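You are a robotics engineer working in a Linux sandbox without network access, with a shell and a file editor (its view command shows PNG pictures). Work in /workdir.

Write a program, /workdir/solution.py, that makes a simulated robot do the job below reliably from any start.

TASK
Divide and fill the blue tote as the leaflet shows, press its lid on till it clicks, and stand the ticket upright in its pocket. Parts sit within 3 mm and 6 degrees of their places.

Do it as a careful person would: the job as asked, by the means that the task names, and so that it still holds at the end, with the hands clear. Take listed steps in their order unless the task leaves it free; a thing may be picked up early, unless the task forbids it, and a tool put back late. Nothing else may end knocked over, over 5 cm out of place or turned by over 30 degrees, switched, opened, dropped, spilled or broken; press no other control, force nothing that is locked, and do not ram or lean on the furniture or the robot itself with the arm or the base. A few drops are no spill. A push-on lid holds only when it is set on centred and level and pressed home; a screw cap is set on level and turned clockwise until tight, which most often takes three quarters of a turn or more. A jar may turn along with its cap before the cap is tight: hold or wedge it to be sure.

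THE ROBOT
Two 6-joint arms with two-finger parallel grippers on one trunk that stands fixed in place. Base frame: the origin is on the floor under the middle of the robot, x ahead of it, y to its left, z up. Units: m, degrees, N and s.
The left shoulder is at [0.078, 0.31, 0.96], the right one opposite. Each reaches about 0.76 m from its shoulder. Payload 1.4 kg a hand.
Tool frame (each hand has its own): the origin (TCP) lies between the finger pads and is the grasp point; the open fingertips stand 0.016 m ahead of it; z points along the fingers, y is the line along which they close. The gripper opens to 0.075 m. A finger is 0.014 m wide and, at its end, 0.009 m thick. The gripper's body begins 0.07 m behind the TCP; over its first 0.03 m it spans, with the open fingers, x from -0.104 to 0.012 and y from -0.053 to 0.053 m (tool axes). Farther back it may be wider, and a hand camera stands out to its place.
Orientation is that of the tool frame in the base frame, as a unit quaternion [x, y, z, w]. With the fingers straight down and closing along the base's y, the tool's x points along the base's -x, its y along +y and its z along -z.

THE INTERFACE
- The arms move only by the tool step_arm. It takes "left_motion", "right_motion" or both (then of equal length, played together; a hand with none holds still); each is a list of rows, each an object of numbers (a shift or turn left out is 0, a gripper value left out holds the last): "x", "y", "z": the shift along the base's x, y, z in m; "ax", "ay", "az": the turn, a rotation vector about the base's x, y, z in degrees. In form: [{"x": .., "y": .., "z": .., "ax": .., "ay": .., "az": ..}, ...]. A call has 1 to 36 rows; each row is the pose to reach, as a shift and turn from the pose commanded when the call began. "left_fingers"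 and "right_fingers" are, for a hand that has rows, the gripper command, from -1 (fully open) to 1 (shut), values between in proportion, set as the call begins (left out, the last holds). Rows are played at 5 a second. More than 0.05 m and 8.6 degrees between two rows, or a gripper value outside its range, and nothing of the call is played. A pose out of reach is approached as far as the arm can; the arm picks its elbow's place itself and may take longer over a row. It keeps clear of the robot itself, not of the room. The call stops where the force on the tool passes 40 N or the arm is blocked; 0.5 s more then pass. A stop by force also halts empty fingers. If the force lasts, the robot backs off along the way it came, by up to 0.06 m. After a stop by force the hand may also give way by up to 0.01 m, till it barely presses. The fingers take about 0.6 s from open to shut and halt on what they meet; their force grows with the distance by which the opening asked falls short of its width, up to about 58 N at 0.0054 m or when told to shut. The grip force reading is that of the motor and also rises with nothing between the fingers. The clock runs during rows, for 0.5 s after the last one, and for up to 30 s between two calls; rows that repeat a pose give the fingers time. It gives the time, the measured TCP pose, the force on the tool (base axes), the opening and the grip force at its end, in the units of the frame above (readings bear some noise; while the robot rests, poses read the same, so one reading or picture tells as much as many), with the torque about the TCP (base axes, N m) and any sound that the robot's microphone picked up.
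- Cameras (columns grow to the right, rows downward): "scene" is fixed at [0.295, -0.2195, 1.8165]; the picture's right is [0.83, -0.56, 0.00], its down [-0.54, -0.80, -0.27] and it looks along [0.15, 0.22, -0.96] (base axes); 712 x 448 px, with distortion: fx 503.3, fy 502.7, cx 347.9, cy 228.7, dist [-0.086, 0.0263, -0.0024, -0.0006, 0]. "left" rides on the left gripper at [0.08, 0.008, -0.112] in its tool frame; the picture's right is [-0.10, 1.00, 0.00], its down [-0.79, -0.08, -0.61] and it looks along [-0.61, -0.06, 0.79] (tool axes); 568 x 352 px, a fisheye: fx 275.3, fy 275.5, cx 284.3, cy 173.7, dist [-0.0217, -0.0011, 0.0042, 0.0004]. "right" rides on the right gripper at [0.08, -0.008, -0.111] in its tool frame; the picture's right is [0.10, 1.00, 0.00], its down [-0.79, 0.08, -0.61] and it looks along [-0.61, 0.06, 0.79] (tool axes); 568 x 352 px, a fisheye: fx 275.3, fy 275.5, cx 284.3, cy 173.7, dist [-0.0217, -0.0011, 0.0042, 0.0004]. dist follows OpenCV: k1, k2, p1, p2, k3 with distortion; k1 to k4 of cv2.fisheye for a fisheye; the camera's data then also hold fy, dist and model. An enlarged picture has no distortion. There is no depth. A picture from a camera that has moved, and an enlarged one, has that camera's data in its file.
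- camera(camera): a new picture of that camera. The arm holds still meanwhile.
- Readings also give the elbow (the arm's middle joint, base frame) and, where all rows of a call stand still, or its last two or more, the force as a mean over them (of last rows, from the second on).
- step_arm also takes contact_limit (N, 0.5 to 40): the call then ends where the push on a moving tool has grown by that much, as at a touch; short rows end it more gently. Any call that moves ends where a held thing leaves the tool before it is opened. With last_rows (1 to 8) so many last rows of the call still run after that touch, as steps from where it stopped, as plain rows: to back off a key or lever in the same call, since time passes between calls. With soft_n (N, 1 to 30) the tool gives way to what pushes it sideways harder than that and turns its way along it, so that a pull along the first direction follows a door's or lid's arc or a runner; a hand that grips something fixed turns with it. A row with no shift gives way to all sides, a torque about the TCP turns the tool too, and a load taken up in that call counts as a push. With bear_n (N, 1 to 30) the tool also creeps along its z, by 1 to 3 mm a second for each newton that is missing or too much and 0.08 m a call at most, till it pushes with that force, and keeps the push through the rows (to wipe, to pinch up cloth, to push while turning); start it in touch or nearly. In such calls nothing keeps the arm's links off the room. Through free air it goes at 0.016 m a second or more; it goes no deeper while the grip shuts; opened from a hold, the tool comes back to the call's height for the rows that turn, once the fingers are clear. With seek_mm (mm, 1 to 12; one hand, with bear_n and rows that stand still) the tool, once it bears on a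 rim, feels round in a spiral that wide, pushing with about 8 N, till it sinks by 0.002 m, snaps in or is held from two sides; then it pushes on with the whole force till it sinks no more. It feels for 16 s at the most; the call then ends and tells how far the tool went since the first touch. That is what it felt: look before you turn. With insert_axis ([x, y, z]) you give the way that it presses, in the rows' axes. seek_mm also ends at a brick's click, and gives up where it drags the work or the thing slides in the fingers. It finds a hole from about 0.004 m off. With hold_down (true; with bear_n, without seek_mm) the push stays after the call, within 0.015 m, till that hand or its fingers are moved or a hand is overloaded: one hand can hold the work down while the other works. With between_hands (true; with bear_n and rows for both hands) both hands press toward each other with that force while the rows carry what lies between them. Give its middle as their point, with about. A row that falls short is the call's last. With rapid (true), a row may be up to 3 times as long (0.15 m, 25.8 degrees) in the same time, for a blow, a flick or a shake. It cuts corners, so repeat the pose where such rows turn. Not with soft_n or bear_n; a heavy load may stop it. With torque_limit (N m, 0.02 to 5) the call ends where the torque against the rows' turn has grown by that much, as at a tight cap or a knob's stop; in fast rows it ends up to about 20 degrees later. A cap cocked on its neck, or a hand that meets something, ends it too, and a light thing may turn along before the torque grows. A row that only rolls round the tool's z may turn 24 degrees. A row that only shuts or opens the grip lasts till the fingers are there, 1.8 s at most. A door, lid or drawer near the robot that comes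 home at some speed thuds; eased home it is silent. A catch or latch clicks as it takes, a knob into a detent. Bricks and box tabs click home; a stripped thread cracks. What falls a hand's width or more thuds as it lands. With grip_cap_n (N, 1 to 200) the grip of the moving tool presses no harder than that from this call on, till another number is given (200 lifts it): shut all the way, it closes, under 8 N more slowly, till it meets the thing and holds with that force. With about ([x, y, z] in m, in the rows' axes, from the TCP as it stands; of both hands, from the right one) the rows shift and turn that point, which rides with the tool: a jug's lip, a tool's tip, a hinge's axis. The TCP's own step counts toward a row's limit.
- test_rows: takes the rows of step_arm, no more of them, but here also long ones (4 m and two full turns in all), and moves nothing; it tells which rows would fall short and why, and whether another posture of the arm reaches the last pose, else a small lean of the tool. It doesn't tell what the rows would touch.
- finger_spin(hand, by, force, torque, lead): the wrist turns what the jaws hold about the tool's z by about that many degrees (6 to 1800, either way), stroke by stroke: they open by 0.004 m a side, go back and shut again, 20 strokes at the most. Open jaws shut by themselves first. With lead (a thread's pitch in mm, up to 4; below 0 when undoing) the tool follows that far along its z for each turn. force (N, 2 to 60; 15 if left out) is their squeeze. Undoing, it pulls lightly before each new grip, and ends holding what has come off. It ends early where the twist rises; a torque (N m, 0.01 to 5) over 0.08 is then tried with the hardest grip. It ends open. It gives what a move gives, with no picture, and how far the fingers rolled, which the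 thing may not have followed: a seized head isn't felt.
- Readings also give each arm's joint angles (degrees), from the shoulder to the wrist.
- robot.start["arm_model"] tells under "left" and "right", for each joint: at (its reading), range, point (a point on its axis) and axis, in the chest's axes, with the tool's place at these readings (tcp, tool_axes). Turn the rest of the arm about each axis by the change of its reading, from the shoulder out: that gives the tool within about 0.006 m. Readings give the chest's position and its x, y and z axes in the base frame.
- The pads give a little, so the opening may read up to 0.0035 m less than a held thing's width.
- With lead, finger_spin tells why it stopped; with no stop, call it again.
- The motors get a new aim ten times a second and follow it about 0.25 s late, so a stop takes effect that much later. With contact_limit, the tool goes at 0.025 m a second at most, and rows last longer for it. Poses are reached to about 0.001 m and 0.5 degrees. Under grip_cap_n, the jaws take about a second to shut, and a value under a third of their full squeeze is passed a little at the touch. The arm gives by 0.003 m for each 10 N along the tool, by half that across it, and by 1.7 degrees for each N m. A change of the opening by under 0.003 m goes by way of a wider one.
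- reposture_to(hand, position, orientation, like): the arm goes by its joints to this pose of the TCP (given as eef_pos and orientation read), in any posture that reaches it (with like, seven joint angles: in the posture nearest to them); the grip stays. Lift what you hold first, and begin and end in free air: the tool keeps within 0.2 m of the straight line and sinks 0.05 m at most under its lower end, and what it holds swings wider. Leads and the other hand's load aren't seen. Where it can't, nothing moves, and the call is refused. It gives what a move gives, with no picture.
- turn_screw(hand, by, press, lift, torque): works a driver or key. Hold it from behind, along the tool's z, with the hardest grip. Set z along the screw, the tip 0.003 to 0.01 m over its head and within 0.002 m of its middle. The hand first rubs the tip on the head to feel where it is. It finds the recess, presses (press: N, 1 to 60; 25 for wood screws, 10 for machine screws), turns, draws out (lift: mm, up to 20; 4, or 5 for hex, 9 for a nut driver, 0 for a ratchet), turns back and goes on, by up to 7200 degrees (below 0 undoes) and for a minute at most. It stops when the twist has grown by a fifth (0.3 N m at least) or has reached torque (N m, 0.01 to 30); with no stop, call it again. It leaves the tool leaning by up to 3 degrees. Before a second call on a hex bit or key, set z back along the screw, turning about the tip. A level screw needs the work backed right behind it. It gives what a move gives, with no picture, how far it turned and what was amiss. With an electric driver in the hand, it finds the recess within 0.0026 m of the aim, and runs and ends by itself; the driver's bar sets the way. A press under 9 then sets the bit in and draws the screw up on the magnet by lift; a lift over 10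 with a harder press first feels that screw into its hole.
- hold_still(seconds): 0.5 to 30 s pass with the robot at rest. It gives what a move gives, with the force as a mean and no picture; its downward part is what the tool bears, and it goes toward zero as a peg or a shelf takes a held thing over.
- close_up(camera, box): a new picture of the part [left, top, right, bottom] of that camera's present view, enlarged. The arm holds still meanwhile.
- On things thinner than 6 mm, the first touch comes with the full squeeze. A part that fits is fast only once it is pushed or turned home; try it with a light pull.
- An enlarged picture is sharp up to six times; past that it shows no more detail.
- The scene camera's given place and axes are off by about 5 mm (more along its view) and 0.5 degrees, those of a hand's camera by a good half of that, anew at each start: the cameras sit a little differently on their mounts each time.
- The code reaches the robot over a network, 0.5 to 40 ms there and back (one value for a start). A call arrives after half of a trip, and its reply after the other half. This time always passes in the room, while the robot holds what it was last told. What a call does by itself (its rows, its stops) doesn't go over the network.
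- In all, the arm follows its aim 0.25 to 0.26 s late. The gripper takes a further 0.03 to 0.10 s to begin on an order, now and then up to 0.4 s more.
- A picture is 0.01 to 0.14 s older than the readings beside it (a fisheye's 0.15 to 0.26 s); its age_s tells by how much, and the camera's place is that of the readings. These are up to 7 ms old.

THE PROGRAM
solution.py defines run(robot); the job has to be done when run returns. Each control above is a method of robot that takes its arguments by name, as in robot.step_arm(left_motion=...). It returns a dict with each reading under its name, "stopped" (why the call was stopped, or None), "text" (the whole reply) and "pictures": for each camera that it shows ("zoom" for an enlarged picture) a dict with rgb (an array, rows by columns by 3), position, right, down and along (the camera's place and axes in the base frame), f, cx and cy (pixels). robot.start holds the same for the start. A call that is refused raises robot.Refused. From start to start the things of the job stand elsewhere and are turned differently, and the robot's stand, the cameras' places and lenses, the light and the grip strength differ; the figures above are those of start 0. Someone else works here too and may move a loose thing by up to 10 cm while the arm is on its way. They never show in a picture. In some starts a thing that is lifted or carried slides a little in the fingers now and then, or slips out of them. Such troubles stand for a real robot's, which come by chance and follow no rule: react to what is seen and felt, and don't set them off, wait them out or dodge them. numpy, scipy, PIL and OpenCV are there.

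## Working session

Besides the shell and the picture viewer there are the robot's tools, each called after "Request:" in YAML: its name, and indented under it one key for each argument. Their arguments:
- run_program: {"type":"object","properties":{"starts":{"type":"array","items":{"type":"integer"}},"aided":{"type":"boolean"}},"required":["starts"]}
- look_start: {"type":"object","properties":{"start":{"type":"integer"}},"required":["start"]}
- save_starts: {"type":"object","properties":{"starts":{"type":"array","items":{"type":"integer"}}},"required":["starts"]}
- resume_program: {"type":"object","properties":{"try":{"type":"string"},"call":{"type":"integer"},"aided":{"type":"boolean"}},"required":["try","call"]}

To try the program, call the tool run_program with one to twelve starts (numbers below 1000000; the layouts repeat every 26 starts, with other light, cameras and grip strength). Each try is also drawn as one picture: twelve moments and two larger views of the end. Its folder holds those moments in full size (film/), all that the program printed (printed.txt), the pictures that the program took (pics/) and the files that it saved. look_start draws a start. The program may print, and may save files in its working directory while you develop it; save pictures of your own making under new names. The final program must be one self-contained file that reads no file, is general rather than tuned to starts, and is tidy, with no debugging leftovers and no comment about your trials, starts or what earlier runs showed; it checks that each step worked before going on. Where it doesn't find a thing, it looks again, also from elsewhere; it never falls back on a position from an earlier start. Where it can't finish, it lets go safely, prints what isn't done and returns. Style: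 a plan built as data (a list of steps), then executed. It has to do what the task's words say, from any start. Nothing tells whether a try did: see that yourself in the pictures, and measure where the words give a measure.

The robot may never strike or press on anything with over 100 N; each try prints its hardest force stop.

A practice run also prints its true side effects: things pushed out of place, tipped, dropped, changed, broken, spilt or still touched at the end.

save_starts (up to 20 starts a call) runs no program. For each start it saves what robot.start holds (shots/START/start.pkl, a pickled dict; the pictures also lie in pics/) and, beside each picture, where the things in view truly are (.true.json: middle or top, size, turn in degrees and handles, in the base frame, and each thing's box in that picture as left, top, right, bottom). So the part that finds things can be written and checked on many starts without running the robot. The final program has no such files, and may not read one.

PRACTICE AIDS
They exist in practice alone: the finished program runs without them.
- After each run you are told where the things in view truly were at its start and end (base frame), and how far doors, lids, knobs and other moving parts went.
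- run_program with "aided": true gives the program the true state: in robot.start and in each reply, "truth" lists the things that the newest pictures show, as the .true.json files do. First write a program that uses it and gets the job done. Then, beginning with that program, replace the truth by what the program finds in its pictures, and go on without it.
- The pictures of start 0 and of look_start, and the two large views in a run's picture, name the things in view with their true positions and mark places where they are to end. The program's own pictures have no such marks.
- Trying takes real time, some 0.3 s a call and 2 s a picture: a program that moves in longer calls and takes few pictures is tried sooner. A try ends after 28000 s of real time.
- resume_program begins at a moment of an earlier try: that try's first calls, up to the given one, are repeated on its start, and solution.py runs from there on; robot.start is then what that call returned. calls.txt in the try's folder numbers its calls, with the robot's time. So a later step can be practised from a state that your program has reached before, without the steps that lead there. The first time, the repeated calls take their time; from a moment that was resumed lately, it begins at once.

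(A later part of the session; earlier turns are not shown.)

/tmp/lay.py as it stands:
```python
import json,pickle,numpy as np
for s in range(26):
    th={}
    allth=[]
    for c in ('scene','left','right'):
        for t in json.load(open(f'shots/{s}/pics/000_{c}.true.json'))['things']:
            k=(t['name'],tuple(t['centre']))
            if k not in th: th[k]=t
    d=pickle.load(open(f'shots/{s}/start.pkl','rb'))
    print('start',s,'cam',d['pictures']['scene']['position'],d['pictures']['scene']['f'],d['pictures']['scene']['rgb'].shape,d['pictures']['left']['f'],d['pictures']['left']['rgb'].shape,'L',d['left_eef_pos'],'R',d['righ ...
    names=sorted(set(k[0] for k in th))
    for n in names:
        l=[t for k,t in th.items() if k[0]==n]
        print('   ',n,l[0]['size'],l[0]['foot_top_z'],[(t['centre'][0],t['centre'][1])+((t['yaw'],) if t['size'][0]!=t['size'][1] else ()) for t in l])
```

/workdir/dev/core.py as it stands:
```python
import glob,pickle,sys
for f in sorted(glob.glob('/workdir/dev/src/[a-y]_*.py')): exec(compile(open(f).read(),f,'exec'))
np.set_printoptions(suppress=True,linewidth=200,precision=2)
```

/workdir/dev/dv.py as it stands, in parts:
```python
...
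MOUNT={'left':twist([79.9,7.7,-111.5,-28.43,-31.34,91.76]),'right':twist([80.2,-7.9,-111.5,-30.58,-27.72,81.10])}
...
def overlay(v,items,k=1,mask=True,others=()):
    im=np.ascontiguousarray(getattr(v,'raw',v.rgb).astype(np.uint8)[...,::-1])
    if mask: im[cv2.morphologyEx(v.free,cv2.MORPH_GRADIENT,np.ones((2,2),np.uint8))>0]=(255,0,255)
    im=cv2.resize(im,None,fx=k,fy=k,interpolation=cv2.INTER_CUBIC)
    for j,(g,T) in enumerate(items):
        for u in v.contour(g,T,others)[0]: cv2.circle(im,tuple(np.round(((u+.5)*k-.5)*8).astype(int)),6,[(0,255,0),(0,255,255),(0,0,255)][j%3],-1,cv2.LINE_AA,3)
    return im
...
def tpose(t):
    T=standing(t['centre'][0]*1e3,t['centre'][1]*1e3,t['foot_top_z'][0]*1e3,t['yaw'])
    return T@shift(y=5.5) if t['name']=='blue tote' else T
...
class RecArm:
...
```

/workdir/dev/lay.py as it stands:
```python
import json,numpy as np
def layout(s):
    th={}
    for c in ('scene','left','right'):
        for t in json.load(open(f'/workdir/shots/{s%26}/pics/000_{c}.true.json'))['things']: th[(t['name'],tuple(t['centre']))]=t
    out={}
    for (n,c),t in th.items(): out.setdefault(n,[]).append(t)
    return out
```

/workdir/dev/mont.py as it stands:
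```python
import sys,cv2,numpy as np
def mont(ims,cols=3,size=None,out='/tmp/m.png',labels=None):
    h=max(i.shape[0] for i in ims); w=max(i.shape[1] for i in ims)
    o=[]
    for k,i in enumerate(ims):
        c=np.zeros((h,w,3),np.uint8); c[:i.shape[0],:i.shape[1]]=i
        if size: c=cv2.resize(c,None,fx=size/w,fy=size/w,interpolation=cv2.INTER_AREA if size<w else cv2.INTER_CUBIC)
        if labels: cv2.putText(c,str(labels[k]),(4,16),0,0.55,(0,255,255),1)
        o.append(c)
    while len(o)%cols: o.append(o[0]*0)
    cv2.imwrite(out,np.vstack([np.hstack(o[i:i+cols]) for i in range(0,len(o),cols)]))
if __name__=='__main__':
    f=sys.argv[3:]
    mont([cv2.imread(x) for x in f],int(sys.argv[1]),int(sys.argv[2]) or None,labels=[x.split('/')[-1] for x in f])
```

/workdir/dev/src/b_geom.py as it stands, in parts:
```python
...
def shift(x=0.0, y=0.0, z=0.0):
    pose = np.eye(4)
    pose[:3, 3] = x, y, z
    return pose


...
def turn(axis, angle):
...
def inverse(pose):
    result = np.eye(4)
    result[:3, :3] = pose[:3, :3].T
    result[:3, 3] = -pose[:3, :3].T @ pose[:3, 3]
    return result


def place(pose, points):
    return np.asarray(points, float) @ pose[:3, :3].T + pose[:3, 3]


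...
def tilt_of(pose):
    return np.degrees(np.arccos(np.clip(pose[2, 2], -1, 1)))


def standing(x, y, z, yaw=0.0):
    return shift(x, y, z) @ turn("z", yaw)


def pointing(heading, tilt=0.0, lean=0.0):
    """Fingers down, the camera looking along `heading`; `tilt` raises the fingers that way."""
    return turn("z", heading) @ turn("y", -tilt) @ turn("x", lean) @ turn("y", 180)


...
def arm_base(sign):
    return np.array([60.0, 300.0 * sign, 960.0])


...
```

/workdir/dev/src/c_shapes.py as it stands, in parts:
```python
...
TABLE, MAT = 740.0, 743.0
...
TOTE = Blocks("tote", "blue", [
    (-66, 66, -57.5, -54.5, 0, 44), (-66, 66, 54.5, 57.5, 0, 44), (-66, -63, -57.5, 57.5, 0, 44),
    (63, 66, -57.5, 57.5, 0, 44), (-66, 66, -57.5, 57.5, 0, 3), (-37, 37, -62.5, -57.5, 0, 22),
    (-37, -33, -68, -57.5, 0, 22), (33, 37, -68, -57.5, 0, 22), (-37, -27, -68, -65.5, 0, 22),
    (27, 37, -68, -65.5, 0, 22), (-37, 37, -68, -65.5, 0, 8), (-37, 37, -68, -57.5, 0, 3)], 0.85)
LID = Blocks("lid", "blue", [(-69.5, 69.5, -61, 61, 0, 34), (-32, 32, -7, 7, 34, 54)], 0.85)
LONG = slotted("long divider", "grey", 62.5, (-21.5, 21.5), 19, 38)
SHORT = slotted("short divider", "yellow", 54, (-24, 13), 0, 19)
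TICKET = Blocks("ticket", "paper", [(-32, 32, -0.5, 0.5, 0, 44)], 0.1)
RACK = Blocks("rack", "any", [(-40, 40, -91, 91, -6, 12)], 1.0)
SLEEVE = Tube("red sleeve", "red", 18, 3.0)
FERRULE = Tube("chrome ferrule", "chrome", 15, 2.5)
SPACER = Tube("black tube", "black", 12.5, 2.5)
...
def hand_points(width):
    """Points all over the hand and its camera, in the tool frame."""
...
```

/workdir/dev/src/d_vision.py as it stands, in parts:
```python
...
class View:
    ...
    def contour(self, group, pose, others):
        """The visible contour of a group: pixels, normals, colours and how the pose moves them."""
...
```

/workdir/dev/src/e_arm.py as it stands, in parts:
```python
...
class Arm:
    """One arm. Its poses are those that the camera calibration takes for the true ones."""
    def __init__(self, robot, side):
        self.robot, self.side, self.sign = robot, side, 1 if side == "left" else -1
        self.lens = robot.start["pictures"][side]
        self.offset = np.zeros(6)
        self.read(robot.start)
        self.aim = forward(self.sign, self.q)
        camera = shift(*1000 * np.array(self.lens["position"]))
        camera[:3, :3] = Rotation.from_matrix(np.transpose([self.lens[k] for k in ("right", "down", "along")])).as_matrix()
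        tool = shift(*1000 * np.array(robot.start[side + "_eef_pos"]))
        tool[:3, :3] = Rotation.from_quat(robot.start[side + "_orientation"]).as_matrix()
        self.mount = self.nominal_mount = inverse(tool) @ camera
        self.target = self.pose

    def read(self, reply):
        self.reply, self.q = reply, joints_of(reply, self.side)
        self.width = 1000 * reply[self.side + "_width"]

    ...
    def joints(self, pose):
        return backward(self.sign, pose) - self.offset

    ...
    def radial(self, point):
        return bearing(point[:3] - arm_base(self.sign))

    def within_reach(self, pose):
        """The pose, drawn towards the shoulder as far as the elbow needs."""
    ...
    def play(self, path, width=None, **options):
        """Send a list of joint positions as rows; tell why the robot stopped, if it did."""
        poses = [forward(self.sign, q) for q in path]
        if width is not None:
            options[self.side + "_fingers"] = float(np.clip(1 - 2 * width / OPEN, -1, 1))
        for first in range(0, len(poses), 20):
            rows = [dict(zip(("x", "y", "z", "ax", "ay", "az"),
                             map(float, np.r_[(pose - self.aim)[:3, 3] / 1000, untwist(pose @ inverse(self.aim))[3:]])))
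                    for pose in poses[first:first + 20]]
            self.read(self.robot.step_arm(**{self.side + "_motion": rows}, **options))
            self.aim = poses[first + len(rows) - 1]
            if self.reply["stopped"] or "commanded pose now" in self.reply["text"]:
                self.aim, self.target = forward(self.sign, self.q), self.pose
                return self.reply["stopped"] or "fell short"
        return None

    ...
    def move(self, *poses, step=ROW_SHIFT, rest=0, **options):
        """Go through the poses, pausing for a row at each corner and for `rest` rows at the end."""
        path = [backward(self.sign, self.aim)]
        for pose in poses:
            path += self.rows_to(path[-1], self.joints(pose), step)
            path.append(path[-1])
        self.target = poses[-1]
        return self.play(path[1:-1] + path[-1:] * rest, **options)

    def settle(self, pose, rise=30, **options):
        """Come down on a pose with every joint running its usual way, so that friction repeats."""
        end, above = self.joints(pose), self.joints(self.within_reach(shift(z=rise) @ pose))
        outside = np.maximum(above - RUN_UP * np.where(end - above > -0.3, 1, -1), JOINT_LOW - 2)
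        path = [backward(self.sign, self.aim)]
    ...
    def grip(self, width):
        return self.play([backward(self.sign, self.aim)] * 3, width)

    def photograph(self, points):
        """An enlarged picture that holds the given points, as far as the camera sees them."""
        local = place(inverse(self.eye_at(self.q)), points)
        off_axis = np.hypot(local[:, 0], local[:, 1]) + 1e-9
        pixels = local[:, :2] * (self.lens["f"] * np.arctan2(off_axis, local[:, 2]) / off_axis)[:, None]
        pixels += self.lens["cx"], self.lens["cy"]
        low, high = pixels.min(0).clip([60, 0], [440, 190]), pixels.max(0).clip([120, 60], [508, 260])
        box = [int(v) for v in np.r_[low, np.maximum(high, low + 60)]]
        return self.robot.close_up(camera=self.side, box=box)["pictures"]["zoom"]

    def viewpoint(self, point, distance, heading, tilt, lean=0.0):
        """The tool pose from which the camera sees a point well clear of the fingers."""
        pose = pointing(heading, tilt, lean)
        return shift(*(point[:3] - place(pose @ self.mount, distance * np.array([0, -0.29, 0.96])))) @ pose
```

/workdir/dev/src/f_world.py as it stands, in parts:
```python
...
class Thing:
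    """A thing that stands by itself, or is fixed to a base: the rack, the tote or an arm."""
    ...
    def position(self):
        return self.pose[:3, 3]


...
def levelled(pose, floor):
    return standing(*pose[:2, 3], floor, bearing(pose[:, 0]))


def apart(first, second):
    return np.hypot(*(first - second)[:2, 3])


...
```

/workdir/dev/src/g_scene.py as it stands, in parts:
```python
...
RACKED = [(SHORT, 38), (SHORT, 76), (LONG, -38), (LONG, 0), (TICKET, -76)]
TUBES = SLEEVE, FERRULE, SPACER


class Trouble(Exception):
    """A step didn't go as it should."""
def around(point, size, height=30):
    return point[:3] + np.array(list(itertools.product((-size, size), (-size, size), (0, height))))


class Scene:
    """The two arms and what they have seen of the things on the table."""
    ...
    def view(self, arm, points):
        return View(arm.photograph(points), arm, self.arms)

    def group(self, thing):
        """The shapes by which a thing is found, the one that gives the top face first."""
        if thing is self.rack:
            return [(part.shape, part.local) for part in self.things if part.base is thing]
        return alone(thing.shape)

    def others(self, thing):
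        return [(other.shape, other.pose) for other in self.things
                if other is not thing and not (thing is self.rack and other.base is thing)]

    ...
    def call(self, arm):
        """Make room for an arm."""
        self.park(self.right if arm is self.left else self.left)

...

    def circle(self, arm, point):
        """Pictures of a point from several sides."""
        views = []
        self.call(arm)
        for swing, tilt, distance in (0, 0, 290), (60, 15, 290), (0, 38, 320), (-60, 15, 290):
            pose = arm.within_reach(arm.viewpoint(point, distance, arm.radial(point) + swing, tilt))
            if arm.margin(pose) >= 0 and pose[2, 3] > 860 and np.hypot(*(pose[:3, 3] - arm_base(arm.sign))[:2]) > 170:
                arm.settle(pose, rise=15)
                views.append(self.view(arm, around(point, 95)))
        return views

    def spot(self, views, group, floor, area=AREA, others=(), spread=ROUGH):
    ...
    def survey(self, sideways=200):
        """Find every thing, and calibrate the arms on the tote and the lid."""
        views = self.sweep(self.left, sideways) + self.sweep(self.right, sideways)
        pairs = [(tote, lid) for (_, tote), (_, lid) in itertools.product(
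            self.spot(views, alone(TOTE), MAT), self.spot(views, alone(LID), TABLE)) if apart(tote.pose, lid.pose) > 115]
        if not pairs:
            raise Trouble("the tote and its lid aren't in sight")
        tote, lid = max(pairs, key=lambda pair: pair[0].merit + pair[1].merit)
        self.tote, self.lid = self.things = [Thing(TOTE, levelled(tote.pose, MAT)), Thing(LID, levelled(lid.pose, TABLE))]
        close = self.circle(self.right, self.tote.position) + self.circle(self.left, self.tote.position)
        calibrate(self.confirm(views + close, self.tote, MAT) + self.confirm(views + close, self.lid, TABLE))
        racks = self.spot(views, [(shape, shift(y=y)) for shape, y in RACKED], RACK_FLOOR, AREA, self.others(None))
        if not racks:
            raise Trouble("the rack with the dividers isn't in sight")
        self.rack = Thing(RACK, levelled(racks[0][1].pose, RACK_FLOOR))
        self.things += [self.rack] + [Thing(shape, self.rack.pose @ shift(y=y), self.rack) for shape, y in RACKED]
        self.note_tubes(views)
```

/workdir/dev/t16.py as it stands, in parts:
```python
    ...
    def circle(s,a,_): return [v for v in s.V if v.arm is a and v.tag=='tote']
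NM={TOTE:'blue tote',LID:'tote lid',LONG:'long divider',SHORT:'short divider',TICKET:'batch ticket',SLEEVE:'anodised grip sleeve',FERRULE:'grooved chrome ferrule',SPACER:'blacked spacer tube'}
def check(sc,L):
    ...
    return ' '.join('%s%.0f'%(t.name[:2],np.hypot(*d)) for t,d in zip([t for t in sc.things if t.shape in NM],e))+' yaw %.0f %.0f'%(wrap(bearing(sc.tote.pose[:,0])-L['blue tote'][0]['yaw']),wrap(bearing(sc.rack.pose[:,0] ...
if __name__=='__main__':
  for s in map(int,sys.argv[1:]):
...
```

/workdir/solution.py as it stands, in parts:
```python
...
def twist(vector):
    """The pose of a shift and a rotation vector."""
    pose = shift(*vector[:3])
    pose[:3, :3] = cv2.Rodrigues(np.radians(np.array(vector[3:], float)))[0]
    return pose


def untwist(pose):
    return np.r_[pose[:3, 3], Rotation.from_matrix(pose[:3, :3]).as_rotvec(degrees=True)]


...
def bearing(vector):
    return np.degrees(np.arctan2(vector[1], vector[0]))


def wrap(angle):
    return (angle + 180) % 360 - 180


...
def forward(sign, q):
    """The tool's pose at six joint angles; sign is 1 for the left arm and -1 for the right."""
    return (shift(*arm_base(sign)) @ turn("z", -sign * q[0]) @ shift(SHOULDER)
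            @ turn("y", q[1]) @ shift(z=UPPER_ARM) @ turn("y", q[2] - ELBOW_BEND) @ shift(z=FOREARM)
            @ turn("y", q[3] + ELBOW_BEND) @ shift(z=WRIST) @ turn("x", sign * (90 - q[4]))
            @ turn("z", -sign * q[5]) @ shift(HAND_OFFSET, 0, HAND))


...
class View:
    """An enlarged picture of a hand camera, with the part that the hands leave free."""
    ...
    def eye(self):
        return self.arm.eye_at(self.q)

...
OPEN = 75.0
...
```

```bash
cd /workdir/dev; cat > ed.py <<'E'
def sub(f,a,b):
    p='/workdir/dev/src/'+f; s=open(p).read(); assert s.count(a)==1,(f,a[:60],s.count(a)); open(p,'w').write(s.replace(a,b))
E
python3 - <<'E'
from ed import sub
sub('g_scene.py','''    def circle(self, arm, point):
        """Pictures of a point from several sides."""
        views = []
        self.call(arm)
        for swing, tilt, distance in (0, 0, 290), (60, 15, 290), (0, 38, 320), (-60, 15, 290):
            pose = arm.within_reach(arm.viewpoint(point, distance, arm.radial(point) + swing, tilt))
            if arm.margin(pose) >= 0 and pose[2, 3] > 860 and np.hypot(*(pose[:3, 3] - arm_base(arm.sign))[:2]) > 170:
                arm.settle(pose, rise=15)
                views.append(self.view(arm, around(point, 95)))
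        return views
''','''    def circle(self, arm, point, sides, size=95):
        """Pictures of a point from several sides, each given as a swing, a tilt and a distance."""
        views = []
        self.call(arm)
        for swing, tilt, distance in sides:
            pose = arm.within_reach(arm.viewpoint(point, distance, arm.radial(point) + swing, tilt))
            if arm.margin(pose) >= 0 and pose[2, 3] > 860 and np.hypot(*(pose[:3, 3] - arm_base(arm.sign))[:2]) > 170:
                arm.settle(pose, rise=15, width=0)
                views.append(self.view(arm, around(point, size)))
        return views
''')
sub('g_scene.py','''        close = self.circle(self.right, self.tote.position) + self.circle(self.left, self.tote.position)
''','''        close = []
        for arm in self.right, self.left:
            close += self.circle(arm, self.lid.position, [(0, 25, 300)]) + self.circle(arm, self.tote.position, ALL_ROUND)
''')
sub('g_scene.py','rise=5)','rise=5, width=0)')
sub('g_scene.py','''TUBES = SLEEVE, FERRULE, SPACER
''','''TUBES = SLEEVE, FERRULE, SPACER
ALL_ROUND = (0, 0, 290), (60, 15, 290), (0, 38, 320), (-60, 15, 290)
''')
E
cat > src/h_plan.py <<'E'


# ---------------------------------------------------------------- choosing grips

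class Hold:
    """Where the tool sits on a thing, how wide the thing is there, and how far the fingers open for it."""

    def __init__(self, pose, width, opening, cost=0.0):
        self.pose, self.width, self.opening, self.cost = pose, width, opening, cost


def tip_at(x, y, z, heading, tilt):
    """The tool pose that puts the middle of the fingertips at a point."""
    return shift(x, y, z) @ pointing(heading, tilt) @ shift(z=-16)


def holds(shape):
    if shape in TUBES:
        return [Hold(tip_at(3 * np.sin(np.radians(tilt)), 0, 46 + 3 * np.sin(np.radians(tilt)), 0, tilt),
                     2 * shape.radius, 2 * shape.radius + 22, abs(tilt - 22) / 25) for tilt in range(22, 60, 6)]
    if shape is LID:
        return [Hold(tip_at(0, 0, 40, 90, tilt), 64, OPEN, abs(tilt - 28) / 25) for tilt in range(22, 50, 6)]
    if shape is TOTE:
        return [Hold(shift(x, y) @ turn("z", heading + flip) @ tip_at(-6, 0, 30, 0, 0), 3, 24)
                for x, y, heading in ((0, 56, 0), (64.5, -5.5, 90), (-64.5, -5.5, 90)) for flip in (0, 180)]
    middle, depth = {LONG: (0, 15), SHORT: (-5.5, 12), TICKET: (0, 9)}[shape]
    return [Hold(shift(middle) @ turn("z", flip) @ tip_at(-7 + tilt / 5, 0, shape.height - depth, 0, tilt), 3, 24, abs(tilt - 10) / 25)
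            for flip in (0, 180) for tilt in range(-20, 50, 10)]


def symmetries(shape):
    return [turn("z", angle) for angle in range(0, 360, 15 if shape in TUBES else 180 if shape in (LONG, LID) else 360)]


class Grip:
    """A way of taking a thing to a goal."""

    def __init__(self, cost, arm, thing, hold, start, end):
        self.cost, self.arm, self.thing, self.hold, self.start, self.end = cost, arm, thing, hold, start, end


def effort(arm, pose, width, obstacles):
    """How awkward a tool pose is: infinite where it is out of reach or touches something."""
    margin = min(arm.margin(pose), arm.margin(shift(z=25) @ pose))
    if margin < 0:
        return np.inf
    points = place(pose, hand_points(width))
    points = points[points[:, 2] < 830]
    room = min([points[:, 2].min() - TABLE - 5, 14] + [shape.distance(place(inverse(at), points)).min()
                                                      for shape, at in obstacles if apart(at, pose) < 260])
    return 6 / (margin + 4) + 12 / room + abs(arm.joints(pose)[5]) / 150 if room > 1.5 else np.inf


def best_grip(arms, thing, goal, obstacles):
    """The easiest way for one of the arms to take a thing to a goal."""
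    grips = []
    for arm, hold in itertools.product(arms, holds(thing.shape)):
        turns = symmetries(thing.shape)
        picks = [effort(arm, thing.pose @ way @ hold.pose, hold.opening, obstacles) for way in turns]
        puts = [effort(arm, goal @ way @ hold.pose, hold.width + 5, obstacles) for way in turns] if min(picks) < np.inf else picks
        grips.append(Grip(hold.cost + min(picks) + min(puts), arm, thing, hold, turns[np.argmin(picks)], turns[np.argmin(puts)]))
    return min(grips, key=lambda grip: grip.cost)
E
cat > t17.py <<'E'
from t16 import *
class PA(Arm):
    def __init__(s,side): s.side=side; s.sign=1 if side=='left' else -1; s.offset=np.zeros(6); s.mount=MOUNT[side]
def truthscene(s):
    L=layout(s); sc=Scene.__new__(Scene); sc.left,sc.right=sc.arms=PA('left'),PA('right')
    sc.tote=Thing(TOTE,tpose(L['blue tote'][0])); sc.lid=Thing(LID,tpose(L['tote lid'][0])); sc.rack=Thing(RACK,tpose(L['batch ticket'][0])@shift(y=76))
    sc.things=[sc.tote,sc.lid,sc.rack]+[Thing(sh,sc.rack.pose@shift(y=y),sc.rack) for sh,y in RACKED]+[Thing(sh,levelled(tpose(t),TABLE)) for sh in TUBES for t in L[NM[sh]]]
    return sc
GOALS=[(LONG,shift(0,y,3)) for y in(13,-24)]+[(SHORT,standing(x,0,3,90)) for x in(-21.5,21.5)]+[(sh,shift(x,y,3)) for sh,y in zip(TUBES,(34.5,-5.5,-40)) for x in(0,-43,43)]+[(LID,shift(z=35))]
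if __name__=='__main__':
  for s in map(int,sys.argv[1:]):
    sc=truthscene(s); t0=time.time(); sc.tote.put(standing(*sc.tote.position,sc.left.radial(sc.tote.position)-15)); o=''
    for sh,g in GOALS:
        G=min((best_grip(sc.arms,t,sc.tote.pose@g,sc.others(t)) for t in sc.things if t.shape is sh and t.base is not sc.tote),key=lambda G:G.cost)
        G.thing.put(sc.tote.pose@g,sc.tote); o+=' %s%s%2.0f:%-4.1f'%(sh.name[0].upper(),G.arm.side[0],180-tilt_of(G.hold.pose),G.cost) if G.cost<99 else ' %s--------'%sh.name[0].upper()
    print('%2d'%s,o,'%.0fs'%(time.time()-t0))
E
python3 t17.py $(seq 0 12) > /tmp/a.txt & python3 t17.py $(seq 13 25) > /tmp/b.txt; wait; cat /tmp/a.txt /tmp/b.txt
```

```text
 0  Ll10:2.9  Ll10:2.9  Sl10:5.2  Sl 0:6.5  Rr22:2.9  Rl22:4.3  Rr22:4.7  Cr22:2.9  Cr40:6.5  Cr40:6.7  Br22:2.8  Br22:4.2  Bl22:4.7  L-------- 13s
 1  Ll10:2.8  Ll10:2.8  Sl10:5.3  Sl10:5.3  Rl22:3.3  Rl22:4.8  Rr40:6.5  Cr22:3.2  Cr46:6.5  Cr46:6.5  Br22:2.9  Br22:4.4  Br22:4.3  Lr28:2.8  9s
 2  Ll10:3.0  Ll10:3.1  Sl10:5.2  Sl10:5.3  Rr22:2.9  Rr22:4.7  Rl28:4.8  Cr22:2.9  Cl40:6.9  Cr40:7.2  Br22:3.0  Br22:4.3  Br22:4.4  Ll28:3.5  13s
 3  Ll10:2.9  Ll10:2.8  Sl10:5.1  Sl10:5.1  Rr22:2.9  Rr22:4.6  Rr22:4.6  Cl22:3.3  Cl40:6.6  Cr40:7.3  Br22:3.1  Br22:4.4  Br22:4.4  Ll28:3.2  13s
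 4  Ll10:2.8  Ll10:2.8  Sl10:5.5  Sl10:5.5  Rl22:3.2  Rr46:6.8  Rl46:6.7  Cr28:3.3  Cr46:6.5  Cl34:8.5  Br22:3.0  Br22:4.4  Br28:4.9  Ll28:3.3  12s
 5  Ll10:2.8  Ll10:2.8  Sl10:5.5  Sl10:5.5  Rl22:3.3  Rl22:4.7  Rl46:7.0  Cr28:3.2  Cr46:6.5  Cr40:6.7  Br22:2.9  Br22:4.5  Br22:4.6  Ll28:3.0  11s
 6  Ll10:3.1  Ll10:3.0  Sl10:5.3  Sl10:5.3  Rr22:3.0  Rr22:4.7  Rr34:5.6  Cr22:2.9  Cl40:6.7  Cr40:7.1  Br22:2.9  Br22:4.2  Bl22:4.7  Ll28:3.2  9s
 7  Ll10:3.0  Ll10:3.1  Sl10:5.2  Sl10:5.2  Rr22:2.9  Rr22:4.4  Rl22:4.3  Cr22:3.1  Cl40:7.3  Cl34:8.6  Br22:3.0  Br22:4.4  Br22:4.4  Ll28:3.1  10s
 8  Ll10:3.3  Ll10:3.5  Sl10:5.4  Sl10:5.3  Rl22:3.3  Rl22:4.8  Rl34:5.7  Cr22:3.0  Cr46:7.1  Cr46:7.2  Br22:2.9  Br22:4.2  Br22:4.3  Ll28:3.1  7s
 9  Ll10:3.0  Ll10:3.0  Sl10:5.4  S-------- Rl22:3.1  Rl28:4.9  Rl46:6.5  Cl22:3.3  Cr46:6.5  Cr46:6.8  Br22:3.2  Br22:4.4  Bl22:4.7  Ll28:3.2  7s
10  Ll10:2.9  Ll10:3.0  Sl30:8.3  S-------- Rr34:3.7  Rr40:6.4  R-------- Cr28:3.2  Cr46:6.4  Cr46:6.7  Br22:2.9  Br22:4.2  Br22:4.4  Ll28:3.8  9s
11  Ll10:3.1  Ll10:3.1  Sl10:5.4  Sl10:5.4  Rr22:3.0  Rl22:4.6  Rr22:5.0  Cr22:2.9  Cr46:7.1  Cr46:7.7  Br22:3.0  Br22:4.4  Bl22:4.5  Ll28:3.2  11s
12  Ll10:2.7  Ll10:2.7  Sl10:5.3  Sl10:5.3  Rr22:3.0  Rl22:4.4  Rl22:4.5  Cr22:2.9  Cr46:6.6  Cr40:7.2  Br22:2.9  Br22:4.3  Bl22:4.6  Ll28:3.1  12s
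13  Ll10:3.0  Ll10:3.0  Sl10:5.2  Sl10:5.2  Rr22:2.9  Rl22:4.3  Rl22:4.3  Cr22:3.0  Cr40:7.0  Cr40:7.2  Br22:3.2  Br22:4.5  Br22:5.2  Ll28:3.4  15s
14  Ll10:2.9  Ll10:2.9  Sl10:5.1  Sl10:5.2  Rr22:2.8  Rl22:4.4  Rr22:4.6  Cr22:3.0  Cl40:6.6  Cr40:6.6  Br22:3.0  Br22:4.3  Br22:4.5  Lr28:2.8  12s
15  Ll10:2.9  Ll10:2.9  Sl10:5.5  Sl10:5.5  Rr22:2.9  Rr22:4.6  Rr22:5.4  Cr22:3.0  Cl40:6.8  Cr40:7.7  Br22:3.0  Br22:4.5  Bl22:4.6  Lr28:2.9  12s
16  Ll10:3.1  Ll10:3.2  Sl10:5.3  Sl10:5.3  Rr22:2.9  Rr22:4.6  Rr22:4.9  Cr22:2.9  Cr46:6.6  Cr40:6.5  Br22:3.1  Br22:4.5  Bl22:4.7  Ll28:3.6  11s
17  Ll10:2.7  Ll10:2.7  Sl10:5.0  Sl10:5.1  Rr22:2.9  Rr22:4.7  Rr28:5.2  Cr22:2.9  Cl40:6.5  Cr40:6.5  Br22:2.9  Br22:4.2  Br22:4.4  Ll28:4.0  11s
18  Ll10:2.9  Ll10:2.9  Sl10:5.4  Sl10:5.4  Rl22:3.2  Rl22:4.7  Rr34:5.6  Cr22:3.0  Cr46:6.5  Cr40:6.6  Br22:2.9  Br22:4.5  Br28:4.8  Ll28:3.1  12s
19  Ll10:2.9  Ll10:2.9  Sl10:5.5  Sl10:5.5  Rr22:2.9  Rr22:4.6  Rl28:4.9  Cr22:2.9  Cl40:6.6  Cr40:6.5  Br22:3.0  Br22:4.3  Br22:4.6  Ll28:3.1  9s
20  Ll10:3.0  Ll10:3.0  Sl10:5.5  Sl10:5.5  Rr22:3.0  Rl22:4.6  Rr22:5.0  Cr22:2.9  Cr46:6.7  Cr40:6.5  Br22:3.0  Br22:4.3  Bl22:4.6  Ll28:3.1  10s
21  Ll10:2.9  Ll10:2.9  Sl10:5.1  Sl10:5.2  Rl22:3.1  Rl34:5.5  Rl34:5.3  Cr28:3.2  Cl40:6.6  Cl34:8.5  Br22:2.9  Br22:4.3  Br22:4.4  Ll28:3.1  11s
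22  Ll10:3.1  Ll10:3.0  Sl10:5.3  S-------- Rl22:3.1  Rl46:6.6  R-------- Cl28:3.6  Cr46:6.5  Cr52:7.5  Bl22:3.4  Br28:5.1  Br34:5.5  Ll34:6.5  7s
23  Ll10:2.8  Ll20:3.3  Sl30:8.1  S-------- Rl22:3.3  Rl22:4.4  Rl46:6.6  Cl22:3.3  Cl40:6.9  Cr58:8.4  Bl22:3.4  Br28:5.2  Br34:5.5  Ll34:6.4  10s
24  Ll10:3.1  Ll10:3.1  Sl10:5.3  S-------- Rl22:3.2  Rl22:4.5  Rl34:5.5  Cl22:3.3  Cr46:6.7  Cr46:7.2  Br22:3.0  Br22:4.4  Br22:4.4  Ll28:3.1  11s
25  Ll10:2.8  Ll10:2.8  Sl20:6.6  S-------- Rl22:3.2  Rl40:6.3  Rr40:6.4  Cr22:3.0  Cl40:6.7  Cr46:7.0  Br22:2.9  Br22:4.3  Br28:4.8  Ll28:3.3  9s
```

```bash
cd /workdir/dev; python3 - <<'E'
from ed import sub
sub('e_arm.py','''        self.target = pose
        stopped = self.play(path[1:], **options)
        if not stopped and np.linalg.norm((self.pose - pose)[:3, 3]) < 25:
            landed = forward(self.sign, self.q)
            self.aim = self.aim @ twist(0.8 * untwist(inverse(self.aim) @ landed))
        return stopped
''','''        self.target = pose
        stopped = self.play(path[1:], **options)
        if not stopped and np.linalg.norm((self.pose - pose)[:3, 3]) < 25:
            landed = forward(self.sign, self.q)
            self.aim = self.aim @ twist(0.8 * untwist(inverse(self.aim) @ landed))
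        return stopped
''')
sub('h_plan.py','''    return 6 / (margin + 4) + 12 / room + abs(arm.joints(pose)[5]) / 150 if room > 1.5 else np.inf''','''    return 6 / (margin + 4) + 16 / (room + 3) + abs(arm.joints(pose)[5]) / 150 if room > 1.5 else np.inf''')
sub('h_plan.py','hold.width + 5','hold.width + 3')
sub('h_plan.py','''def effort(arm, pose, width, obstacles):
    """How awkward a tool pose is: infinite where it is out of reach or touches something."""
    margin = min(arm.margin(pose), arm.margin(shift(z=25) @ pose))''','''def effort(arm, pose, width, obstacles):
    """How awkward a tool pose is: infinite where it is out of reach or touches something."""
    margin = min(arm.margin(pose), arm.margin(shift(z=20) @ pose))''')
E
cat > src/i_work.py <<'E'


# ---------------------------------------------------------------- handling things

SURE = {TOTE: 0.6, LID: 0.6, RACK: 0.45, LONG: 0.45, SHORT: 0.45, TICKET: 0.35, SLEEVE: 0.45, FERRULE: 0.4, SPACER: 0.4}


def corners(thing, margin=14):
    shape = thing.shape
    low, high = ([-shape.radius] * 2 + [0], [shape.radius] * 2 + [60]) if shape in TUBES else (shape.low.min(0), shape.high.max(0))
    return place(thing.pose, list(itertools.product(*zip(np.subtract(low, margin), np.add(high, margin)))))


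class Worker(Scene):
    """Picks things up and sets them down, looking before each touch."""

    def refit(self, view, thing, *spreads):
        """Update a thing from a view, trying the spreads in turn; tell whether it was seen."""
        for spread in spreads:
            match = view.fit(self.group(thing), thing.pose, spread, self.others(thing))
            if match.score > SURE[thing.shape]:
                thing.put(match.pose, thing.base)
                return True
        return False

    def fetch(self, grip):
        """Look at a thing from just above it and grip it."""
        arm, thing, hold = grip.arm, grip.thing, grip.hold
        stand = thing.base or thing
        thing.put(thing.pose @ grip.start, thing.base)
        self.call(arm)
        for rise in 50, 25, 25:
            before = thing.pose
            arm.settle(arm.within_reach(shift(z=50) @ thing.pose @ hold.pose), rise, width=0)
            if not self.refit(self.view(arm, corners(stand)), stand, NEAR):
                raise Trouble(f"the {thing.name} isn't where it was")
            if apart(before, thing.pose) < 8:
                break
        arm.grip(hold.opening)
        arm.settle(thing.pose @ hold.pose, 40)
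        arm.grip(0)
        if abs(arm.width + 1.3 - hold.width) > 2.2:
            raise Trouble(f"the fingers missed the {thing.name}")
        thing.put(thing.pose, arm)
        thing.local[1, 3] = 0 if thing.shape is not TOTE else thing.local[1, 3]

    def release(self, arm, thing, gap):
        arm.grip(arm.width + gap)
        thing.put(thing.pose)
        arm.lift(70)

    def turn_tote(self, yaw):
        """Turn the empty tote on its spot, in as many goes as the wrist needs."""
        arm, tote = self.left, self.tote
        for _ in range(4):
            angle = wrap(yaw - bearing(tote.pose[:, 0]))
            if abs(angle) < 12:
                return
            angles = np.linspace(0, angle, int(abs(angle) / 6) + 2)

            def sweep(hold):
                poses = [levelled(tote.pose, tote.position[2]) @ turn("z", angle) @ hold.pose for angle in angles]
                return list(itertools.takewhile(lambda pose: min(arm.margin(pose), arm.margin(shift(z=25) @ pose)) > 3, poses))

            def ease(hold):
                return len(sweep(hold)) - effort(arm, tote.pose @ hold.pose, hold.opening, self.others(tote))

            hold = max(holds(TOTE), key=ease)
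            self.fetch(Grip(0, arm, tote, hold, np.eye(4), np.eye(4)))
            angles = angles[:len(sweep(hold))]
            spot = levelled(tote.pose, tote.position[2])
            poses = [spot @ turn("z", angle) @ hold.pose for angle in angles]
            arm.lift(20)
            arm.play([arm.joints(shift(z=24) @ pose) for pose in poses])
            arm.move(shift(z=-3) @ poses[-1], step=9, rest=2)
            self.release(arm, tote, 14)
            tote.put(spot @ turn("z", angles[-1]))

    def align(self, arm, thing, goal, heights, tolerance):
        """Hover a held thing over its goal in the tote, till the camera sees it there."""
        tote = self.tote
        for look in range(6):
            lift = shift(z=heights[min(look, len(heights) - 1)])
            arm.settle(arm.within_reach(tote.pose @ lift @ goal @ inverse(thing.local)), 35)
            view = self.view(arm, np.vstack([corners(tote), corners(thing)]))
            if not self.refit(view, thing, (2, 1, 2, 1, 2, 1), (5, 2, 6, 2, 8, 2)):
                raise Trouble(f"the {thing.name} isn't seen in the fingers")
            if not self.refit(view, tote, NEAR):
                raise Trouble("the tote isn't where it was")
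            error = untwist(inverse(tote.pose @ lift @ goal) @ thing.pose)
            note("align", error)
            if look and np.hypot(*error[:2]) < tolerance and np.abs(error[3:]).max() < 1.0:
                return
E
cat > devtail.py <<'E'


# ---------------------------------------------------------------- development only
import pickle, time, traceback
np.set_printoptions(suppress=True, linewidth=200, precision=1)
SHAPES = {s.name: s for s in (TOTE, LID, RACK, LONG, SHORT, TICKET) + TUBES}
class Proxy:
    def __init__(self, robot): self.robot, self.start, self.Refused, self.n, self.last, self.calls = robot, robot.start, robot.Refused, 0, robot.start, []
    def __getattr__(self, name):
        def call(**k):
            r = getattr(self.robot, name)(**k); self.n += 1
            if name != 'close_up':
                self.last = r; self.calls.append((self.n, {a: b for a, b in r.items() if a not in ('pictures', 'truth')}))
                tail = r['text'].split('\n')[0]
                if r['stopped'] or 'commanded pose now' in r['text'] or any(w in r['text'] for w in ('click', 'thud', 'heard', 'sound')):
                    print('  #%d' % self.n, r['stopped'], [l[:150] for l in r['text'].split('\n') if any(w in l for w in ('click', 'thud', 'heard', 'sound', 'short'))])
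            else: self.truth = r.get('truth')
            return r
        return call
FITS = []
def note(*a): print('  #%d' % PROXY.n, *a)
_init, _fit = View.__init__, View.fit
def init(self, picture, arm, hands):
    _init(self, picture, arm, hands); self.n = PROXY.n; self.truth = PROXY.truth
    self.rec = dict(n=self.n, side=arm.side, q=arm.q, f=self.focal, c=self.centre, hands=[(h.width, h.pose) for h in hands], truth=self.truth, offset=arm.offset, mount=arm.mount)
def fit(self, group, guess, spread, others=()):
    m = _fit(self, group, guess, spread, others)
    FITS.append(dict(view=self.rec, offset=self.arm.offset, mount=self.arm.mount, group=[(s.name, p) for s, p in group], guess=guess, spread=spread, others=[(s.name, p) for s, p in others], pose=m.pose, score=m.score, points=m.points, info=m.information, last=self.n == PROXY.n))
    return m
View.__init__, View.fit = init, fit
def save(w, extra=None):
    ix = lambda b: None if b is None else b.side if isinstance(b, Arm) else w.things.index(b)
    pickle.dump(dict(arms=[{k: v for k, v in a.__dict__.items() if k not in ('robot', 'reply', 'lens')} for a in w.arms], lens=[{k: v for k, v in a.lens.items() if k != 'rgb'} for a in w.arms],
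                     things=[(t.name, t.local, ix(t.base)) for t in w.things], extra=extra, n=PROXY.n), open('state%03d.pkl' % PROXY.n, 'wb'))
def restore(cls, robot, path):
    d = pickle.load(open(path, 'rb')); w = cls.__new__(cls); w.arms = []
    for a, lens in zip(d['arms'], d['lens']):
        arm = Arm.__new__(Arm); arm.__dict__.update(a); arm.robot, arm.lens, arm.reply = robot, lens, robot.start; w.arms.append(arm)
    w.left, w.right = w.arms; w.things = []
    for n, local, _ in d['things']: t = Thing(SHAPES[n], local); w.things.append(t)
    for t, (_, _, b) in zip(w.things, d['things']): t.base = None if b is None else getattr(w, b) if isinstance(b, str) else w.things[b]
    w.tote, w.lid, w.rack = [[t for t in w.things if t.shape is s][0] for s in (TOTE, LID, RACK)]; PROXY.n = d['n']
    return w, d['extra']
def run(robot):
    global PROXY
    PROXY = Proxy(robot); t0 = time.time()
    try: main(PROXY)
    except Exception: traceback.print_exc(limit=-3, file=__import__('sys').stdout)
    finally: pickle.dump((FITS, PROXY.calls), open('log.pkl', 'wb')); print('calls', PROXY.n, 'time', PROXY.last['time'])
E
cat > x8.py <<'E'
def main(robot):
    w=Worker(robot); w.survey(); print([t.name[:3] for t in w.things]); save(w)
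    w.turn_tote(w.left.radial(w.tote.position)-15); save(w)
    for sh,g in [(LONG,shift(0,y,3)) for y in(13,-24)]+[(SHORT,standing(x,0,3,90)) for x in(-21.5,21.5)]:
        G=min((best_grip([w.left],t,w.tote.pose@g,w.others(t)) for t in w.things if t.shape is sh and t.base is not w.tote),key=lambda G:G.cost)
        a,t=G.arm,G.thing; w.fetch(G); note(sh.name,a.width); a.lift(80); g=g@G.end
        w.align(a,t,g,[62,50],0.7); save(w)
        for z in(30,12,-4):
            T=w.tote.pose@shift(z=z)@g@inverse(t.local); a.move(T,step=7,rest=2); e=untwist(inverse(w.tote.pose@g)@t.pose)
            v=w.view(a,corners(w.tote)); ok=w.refit(v,t,(2,1,2,1,4,1)),w.refit(v,w.tote,CLOSE)
            note(z,e,untwist(inverse(w.tote.pose@g)@t.pose),ok,a.reply['left_ft_force'])
            if e[2]>z+8: break
        w.release(a,t,8); t.put(w.tote.pose@g,w.tote); w.view(a,corners(w.tote))
    w.left.settle(shift(400,150,900)@pointing(0),5)
    w.right.settle(w.right.viewpoint(np.array([350,150,990.]),300,75,70),5); w.view(w.right,around(np.array([380,150,900.]),130,160))
E
cat > build.sh <<'E'
cd /workdir; if [ -z "$1" ]; then cat dev/src/[a-y]_*.py > solution.py; else cat dev/src/[a-y]_*.py dev/devtail.py dev/$1 > solution.py; fi; python3 -c "import ast;ast.parse(open('solution.py').read())"; wc -l solution.py
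E
sh build.sh x8.py
```

```text
1007 solution.py
```

Request:
run_program:
  starts: [2]
  aided: true

```text
start 2: the program ran to its end; ended at 128 s after 55 calls; force stops 0; side effects: pt long1 is still touched; picture: runs/014_start2/film.png
truly, at the start (base frame, m): blue tote middle [0.372, 0.063, 0.765], turned -3.0 degrees; long divider middle [0.355, 0.266, 0.765], turned -95.0 degrees; short divider middle [0.431, 0.258, 0.765], turned -95.0 degrees; long divider middle [0.393, 0.262, 0.765], turned -95.0 degrees; short divider middle [0.469, 0.255, 0.765], turned -95.0 degrees; blacked spacer tube middle [0.399, -0.188, 0.77], turned 169.0 degrees; blacked spacer tube middle [0.388, -0.099, 0.77], turned 46.0 degrees; blacked spacer tube middle [0.333, -0.132, 0.77], turned 115.0 degrees; grooved chrome ferrule middle [0.405, -0.358, 0.77], turned 140.0 degrees; grooved chrome ferrule middle [0.342, -0.367, 0.77], turned 125.0 degrees; grooved chrome ferrule middle [0.299, -0.285, 0.77], turned 142.0 degrees; anodised grip sleeve middle [0.457, -0.172, 0.77], turned 98.0 degrees; anodised grip sleeve middle [0.32, -0.211, 0.77], turned 78.0 degrees; anodised grip sleeve middle [0.61, -0.228, 0.77], turned 177.0 degrees; batch ticket middle [0.318, 0.269, 0.768], turned -95.0 degrees; tote lid middle [0.543, 0.039, 0.767], turned -178.0 degrees
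truly, at the end (base frame, m): blue tote middle [0.359, 0.016, 0.765], turned -8.0 degrees; long divider middle [0.357, 0.265, 0.765], turned -95.0 degrees; short divider middle [0.433, 0.259, 0.765], turned -95.0 degrees; long divider middle [0.379, 0.076, 0.824], turned 129.0 degrees; short divider middle [0.47, 0.255, 0.765], turned -95.0 degrees; blacked spacer tube middle [0.399, -0.188, 0.77], turned 169.0 degrees; blacked spacer tube middle [0.388, -0.099, 0.77], turned 46.0 degrees; blacked spacer tube middle [0.333, -0.132, 0.77], turned 115.0 degrees; grooved chrome ferrule middle [0.405, -0.358, 0.77], turned 140.0 degrees; grooved chrome ferrule middle [0.342, -0.367, 0.77], turned 125.0 degrees; grooved chrome ferrule middle [0.299, -0.285, 0.77], turned 142.0 degrees; anodised grip sleeve middle [0.457, -0.172, 0.77], turned 98.0 degrees; anodised grip sleeve middle [0.32, -0.211, 0.77], turned 78.0 degrees; anodised grip sleeve middle [0.61, -0.228, 0.77], turned 177.0 degrees; batch ticket middle [0.319, 0.269, 0.768], turned -95.0 degrees; tote lid middle [0.543, 0.039, 0.767], turned -178.0 degrees
['tot', 'lid', 'rac', 'sho', 'sho', 'lon', 'lon', 'tic', 'red', 'red', 'red', 'bla', 'bla', 'chr', 'chr', 'bla', 'chr']
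  #51 long divider 1.3
Traceback (most recent call last):
  File "solution.py", line 990, in run
    try: main(PROXY)
         ~~~~^^^^^^^
  File "solution.py", line 999, in main
    w.align(a,t,g,[62,50],0.7); save(w)
    ~~~~~~~^^^^^^^^^^^^^^^^^^^
  File "solution.py", line 939, in align
    raise Trouble("the tote isn't where it was")
<run_path>.Trouble: the tote isn't where it was
calls 55 time 128.2
```

```bash
cd /workdir/dev; cat > rp.py <<'E'
from dv import *
SH={s.name:s for s in (TOTE,LID,RACK,LONG,SHORT,TICKET)+TUBES}
NM={'tote':'blue tote','lid':'tote lid','long divider':'long divider','short divider':'short divider','ticket':'batch ticket','red sleeve':'anodised grip sleeve','chrome ferrule':'grooved chrome ferrule','black tube':'blacked spacer tube'}
class H:
    def __init__(s,w,p): s.width,s.pose=w,p
class Run:
    def __init__(s,name):
        s.dir=sorted(glob.glob('/workdir/runs/%s*'%name))[-1]; s.fits,c=pickle.load(open(s.dir+'/log.pkl','rb')); s.calls=dict(c)
        for f in s.fits: f['n']=f['view']['n']; f['G']=[(SH[n],p) for n,p in f['group']]; f['O']=[(SH[n],p) for n,p in f['others']]; f['name']=f['group'][0][0] if len(f['group'])==1 else 'rack'
    def view(s,f):
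        r=f['view']; a=RecArm(r['side'],f['mount']); a.offset=f['offset']; a.q=r['q']
        p=glob.glob(s.dir+'/pics/%03d_zoom.png'%r['n']); raw=cv2.imread(p[0])[...,::-1]
        off,a.offset,a.mount=a.offset,r['offset'],r['mount']
        v=View(dict(rgb=raw,f=r['f'],cx=r['c'][0],cy=r['c'][1]),a,[H(*h) for h in r['hands']]); v.raw=raw; a.offset,a.mount=off,f['mount']; return v
    def at(s,n): return [f for f in s.fits if f['n']==n]
    def pic(s,n,k=1,last=9):
        F=s.at(n)[-last:]; v=s.view(F[0]); im=overlay(v,[],k)
        for j,f in enumerate(F):
            for u in v.contour(f['G'],f['pose'],f['O'])[0]: cv2.circle(im,tuple(np.round(((u+.5)*k-.5)*8).astype(int)),6,[(0,255,0),(0,255,255),(0,0,255)][j%3],-1,cv2.LINE_AA,3)
        return im
    def table(s,a=0,b=9999):
        for f in s.fits:
            if a<=f['n']<=b and f['last']: print(f['n'],f['view']['side'][0],f['name'],'%.2f'%f['score'],f['points'],np.round(untwist(inverse(f['guess'])@f['pose']),1))
    def truth(s,n,name): return [(np.round(np.array(t['centre'])*1e3).astype(int).tolist(),t['yaw']) for t in s.at(n)[0]['view']['truth'] or [] if t['name']==NM[name]]
    def show(s,ns,cols=3,size=None,k=1): mont([s.pic(n,k) if s.at(n) else cv2.imread(glob.glob(s.dir+'/pics/%03d_zoom.png'%n)[0]) for n in ns],cols,size,labels=ns)
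E
cat > a.py <<'E'
from rp import *
R=Run('014'); R.table(33)
ns=sorted({f['n'] for f in R.fits if f['n']>28}); 
for n in ns: print(n,R.truth(n,'tote'))
R.show(ns[-3:],3)
E
python3 a.py; sed -n '33,60p' ../runs/014_start2/calls.txt | tr '\n' ';' | sed 's/step_arm//g'
```

```text
34 l tote 0.62 555 [ 0.9 -2.2  3.5  1.7  0.9 -0.2]
34 l tote 0.94 449 [-0.9  2.3  3.5 -1.7 -0.9 -0.2]
34 l tote 0.62 555 [-3.3 17.5  3.5  1.7  0.9 -0.2]
34 l tote 0.94 449 [  3.3 -17.4   3.5  -1.7  -0.9  -0.2]
34 l lid 0.24 278 [-0.   3.   7.4 -1.2  0.5 -5.1]
34 l lid 0.26 72 [-2.8  9.6  1.3 -1.3 -0.1 -0.2]
37 l tote 0.96 471 [-1.5  1.2 -0.7 -0.5 -0.1  0.1]
48 l rack 0.62 945 [-0.2 -3.7  1.3 -0.1  0.  -0. ]
55 l long divider 0.92 115 [ 0.2 -0.2  0.1 -0.   0.2  0.4]
55 l tote 0.14 432 [15.6  7.   0.6 -0.3  0.6 -0.1]
29 [([372, 63, 765], -3.0)]
31 [([372, 63, 765], -3.0)]
34 [([372, 63, 765], -3.0)]
37 [([372, 62, 765], -3.0)]
48 [([359, 16, 765], -8.0)]
55 [([359, 16, 765], -8.0)]
33 62.1 s ;34 62.1 s close_up;35 82.6 s ;36 84.5 s ;37 84.5 s close_up;38 86.7 s ;39 90.1 s ;40 92.2 s ;41 94.1 s ;42 96.7 s ;43 99.2 s ;44 101.2 s ;45 103.4 s ;46 108.2 s ;47 111.7 s ;48 111.7 s close_up;49 113.9 s ;50 116.5 s ;51 117.8 s ;52 120.1 s ;53 124.8 s ;54 128.2 s ;55 128.2 s close_up;Traceback (most recent call last):
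  File "/workdir/dev/a.py", line 5, in <module>
    R.show(ns[-3:],3)
    ~~~~~~^^^^^^^^^^^
  File "/workdir/dev/rp.py", line 25, in show
    def show(s,ns,cols=3,size=None,k=1): mont([s.pic(n,k) if s.at(n) else cv2.imread(glob.glob(s.dir+'/pics/%03d_zoom.png'%n)[0]) for n in ns],cols,size,labels=ns)
                                               ~~~~~^^^^^
  File "/workdir/dev/rp.py", line 17, in pic
    F=s.at(n)[-last:]; v=s.view(F[0]); im=overlay(v,[],k)
                         ~~~~~~^^^^^^
  File "/workdir/dev/rp.py", line 12, in view
    p=glob.glob(s.dir+'/pics/%03d_zoom.png'%r['n']); raw=cv2.imread(p[0])[...,::-1]
                                                                    ~^^^
IndexError: list index out of range
```

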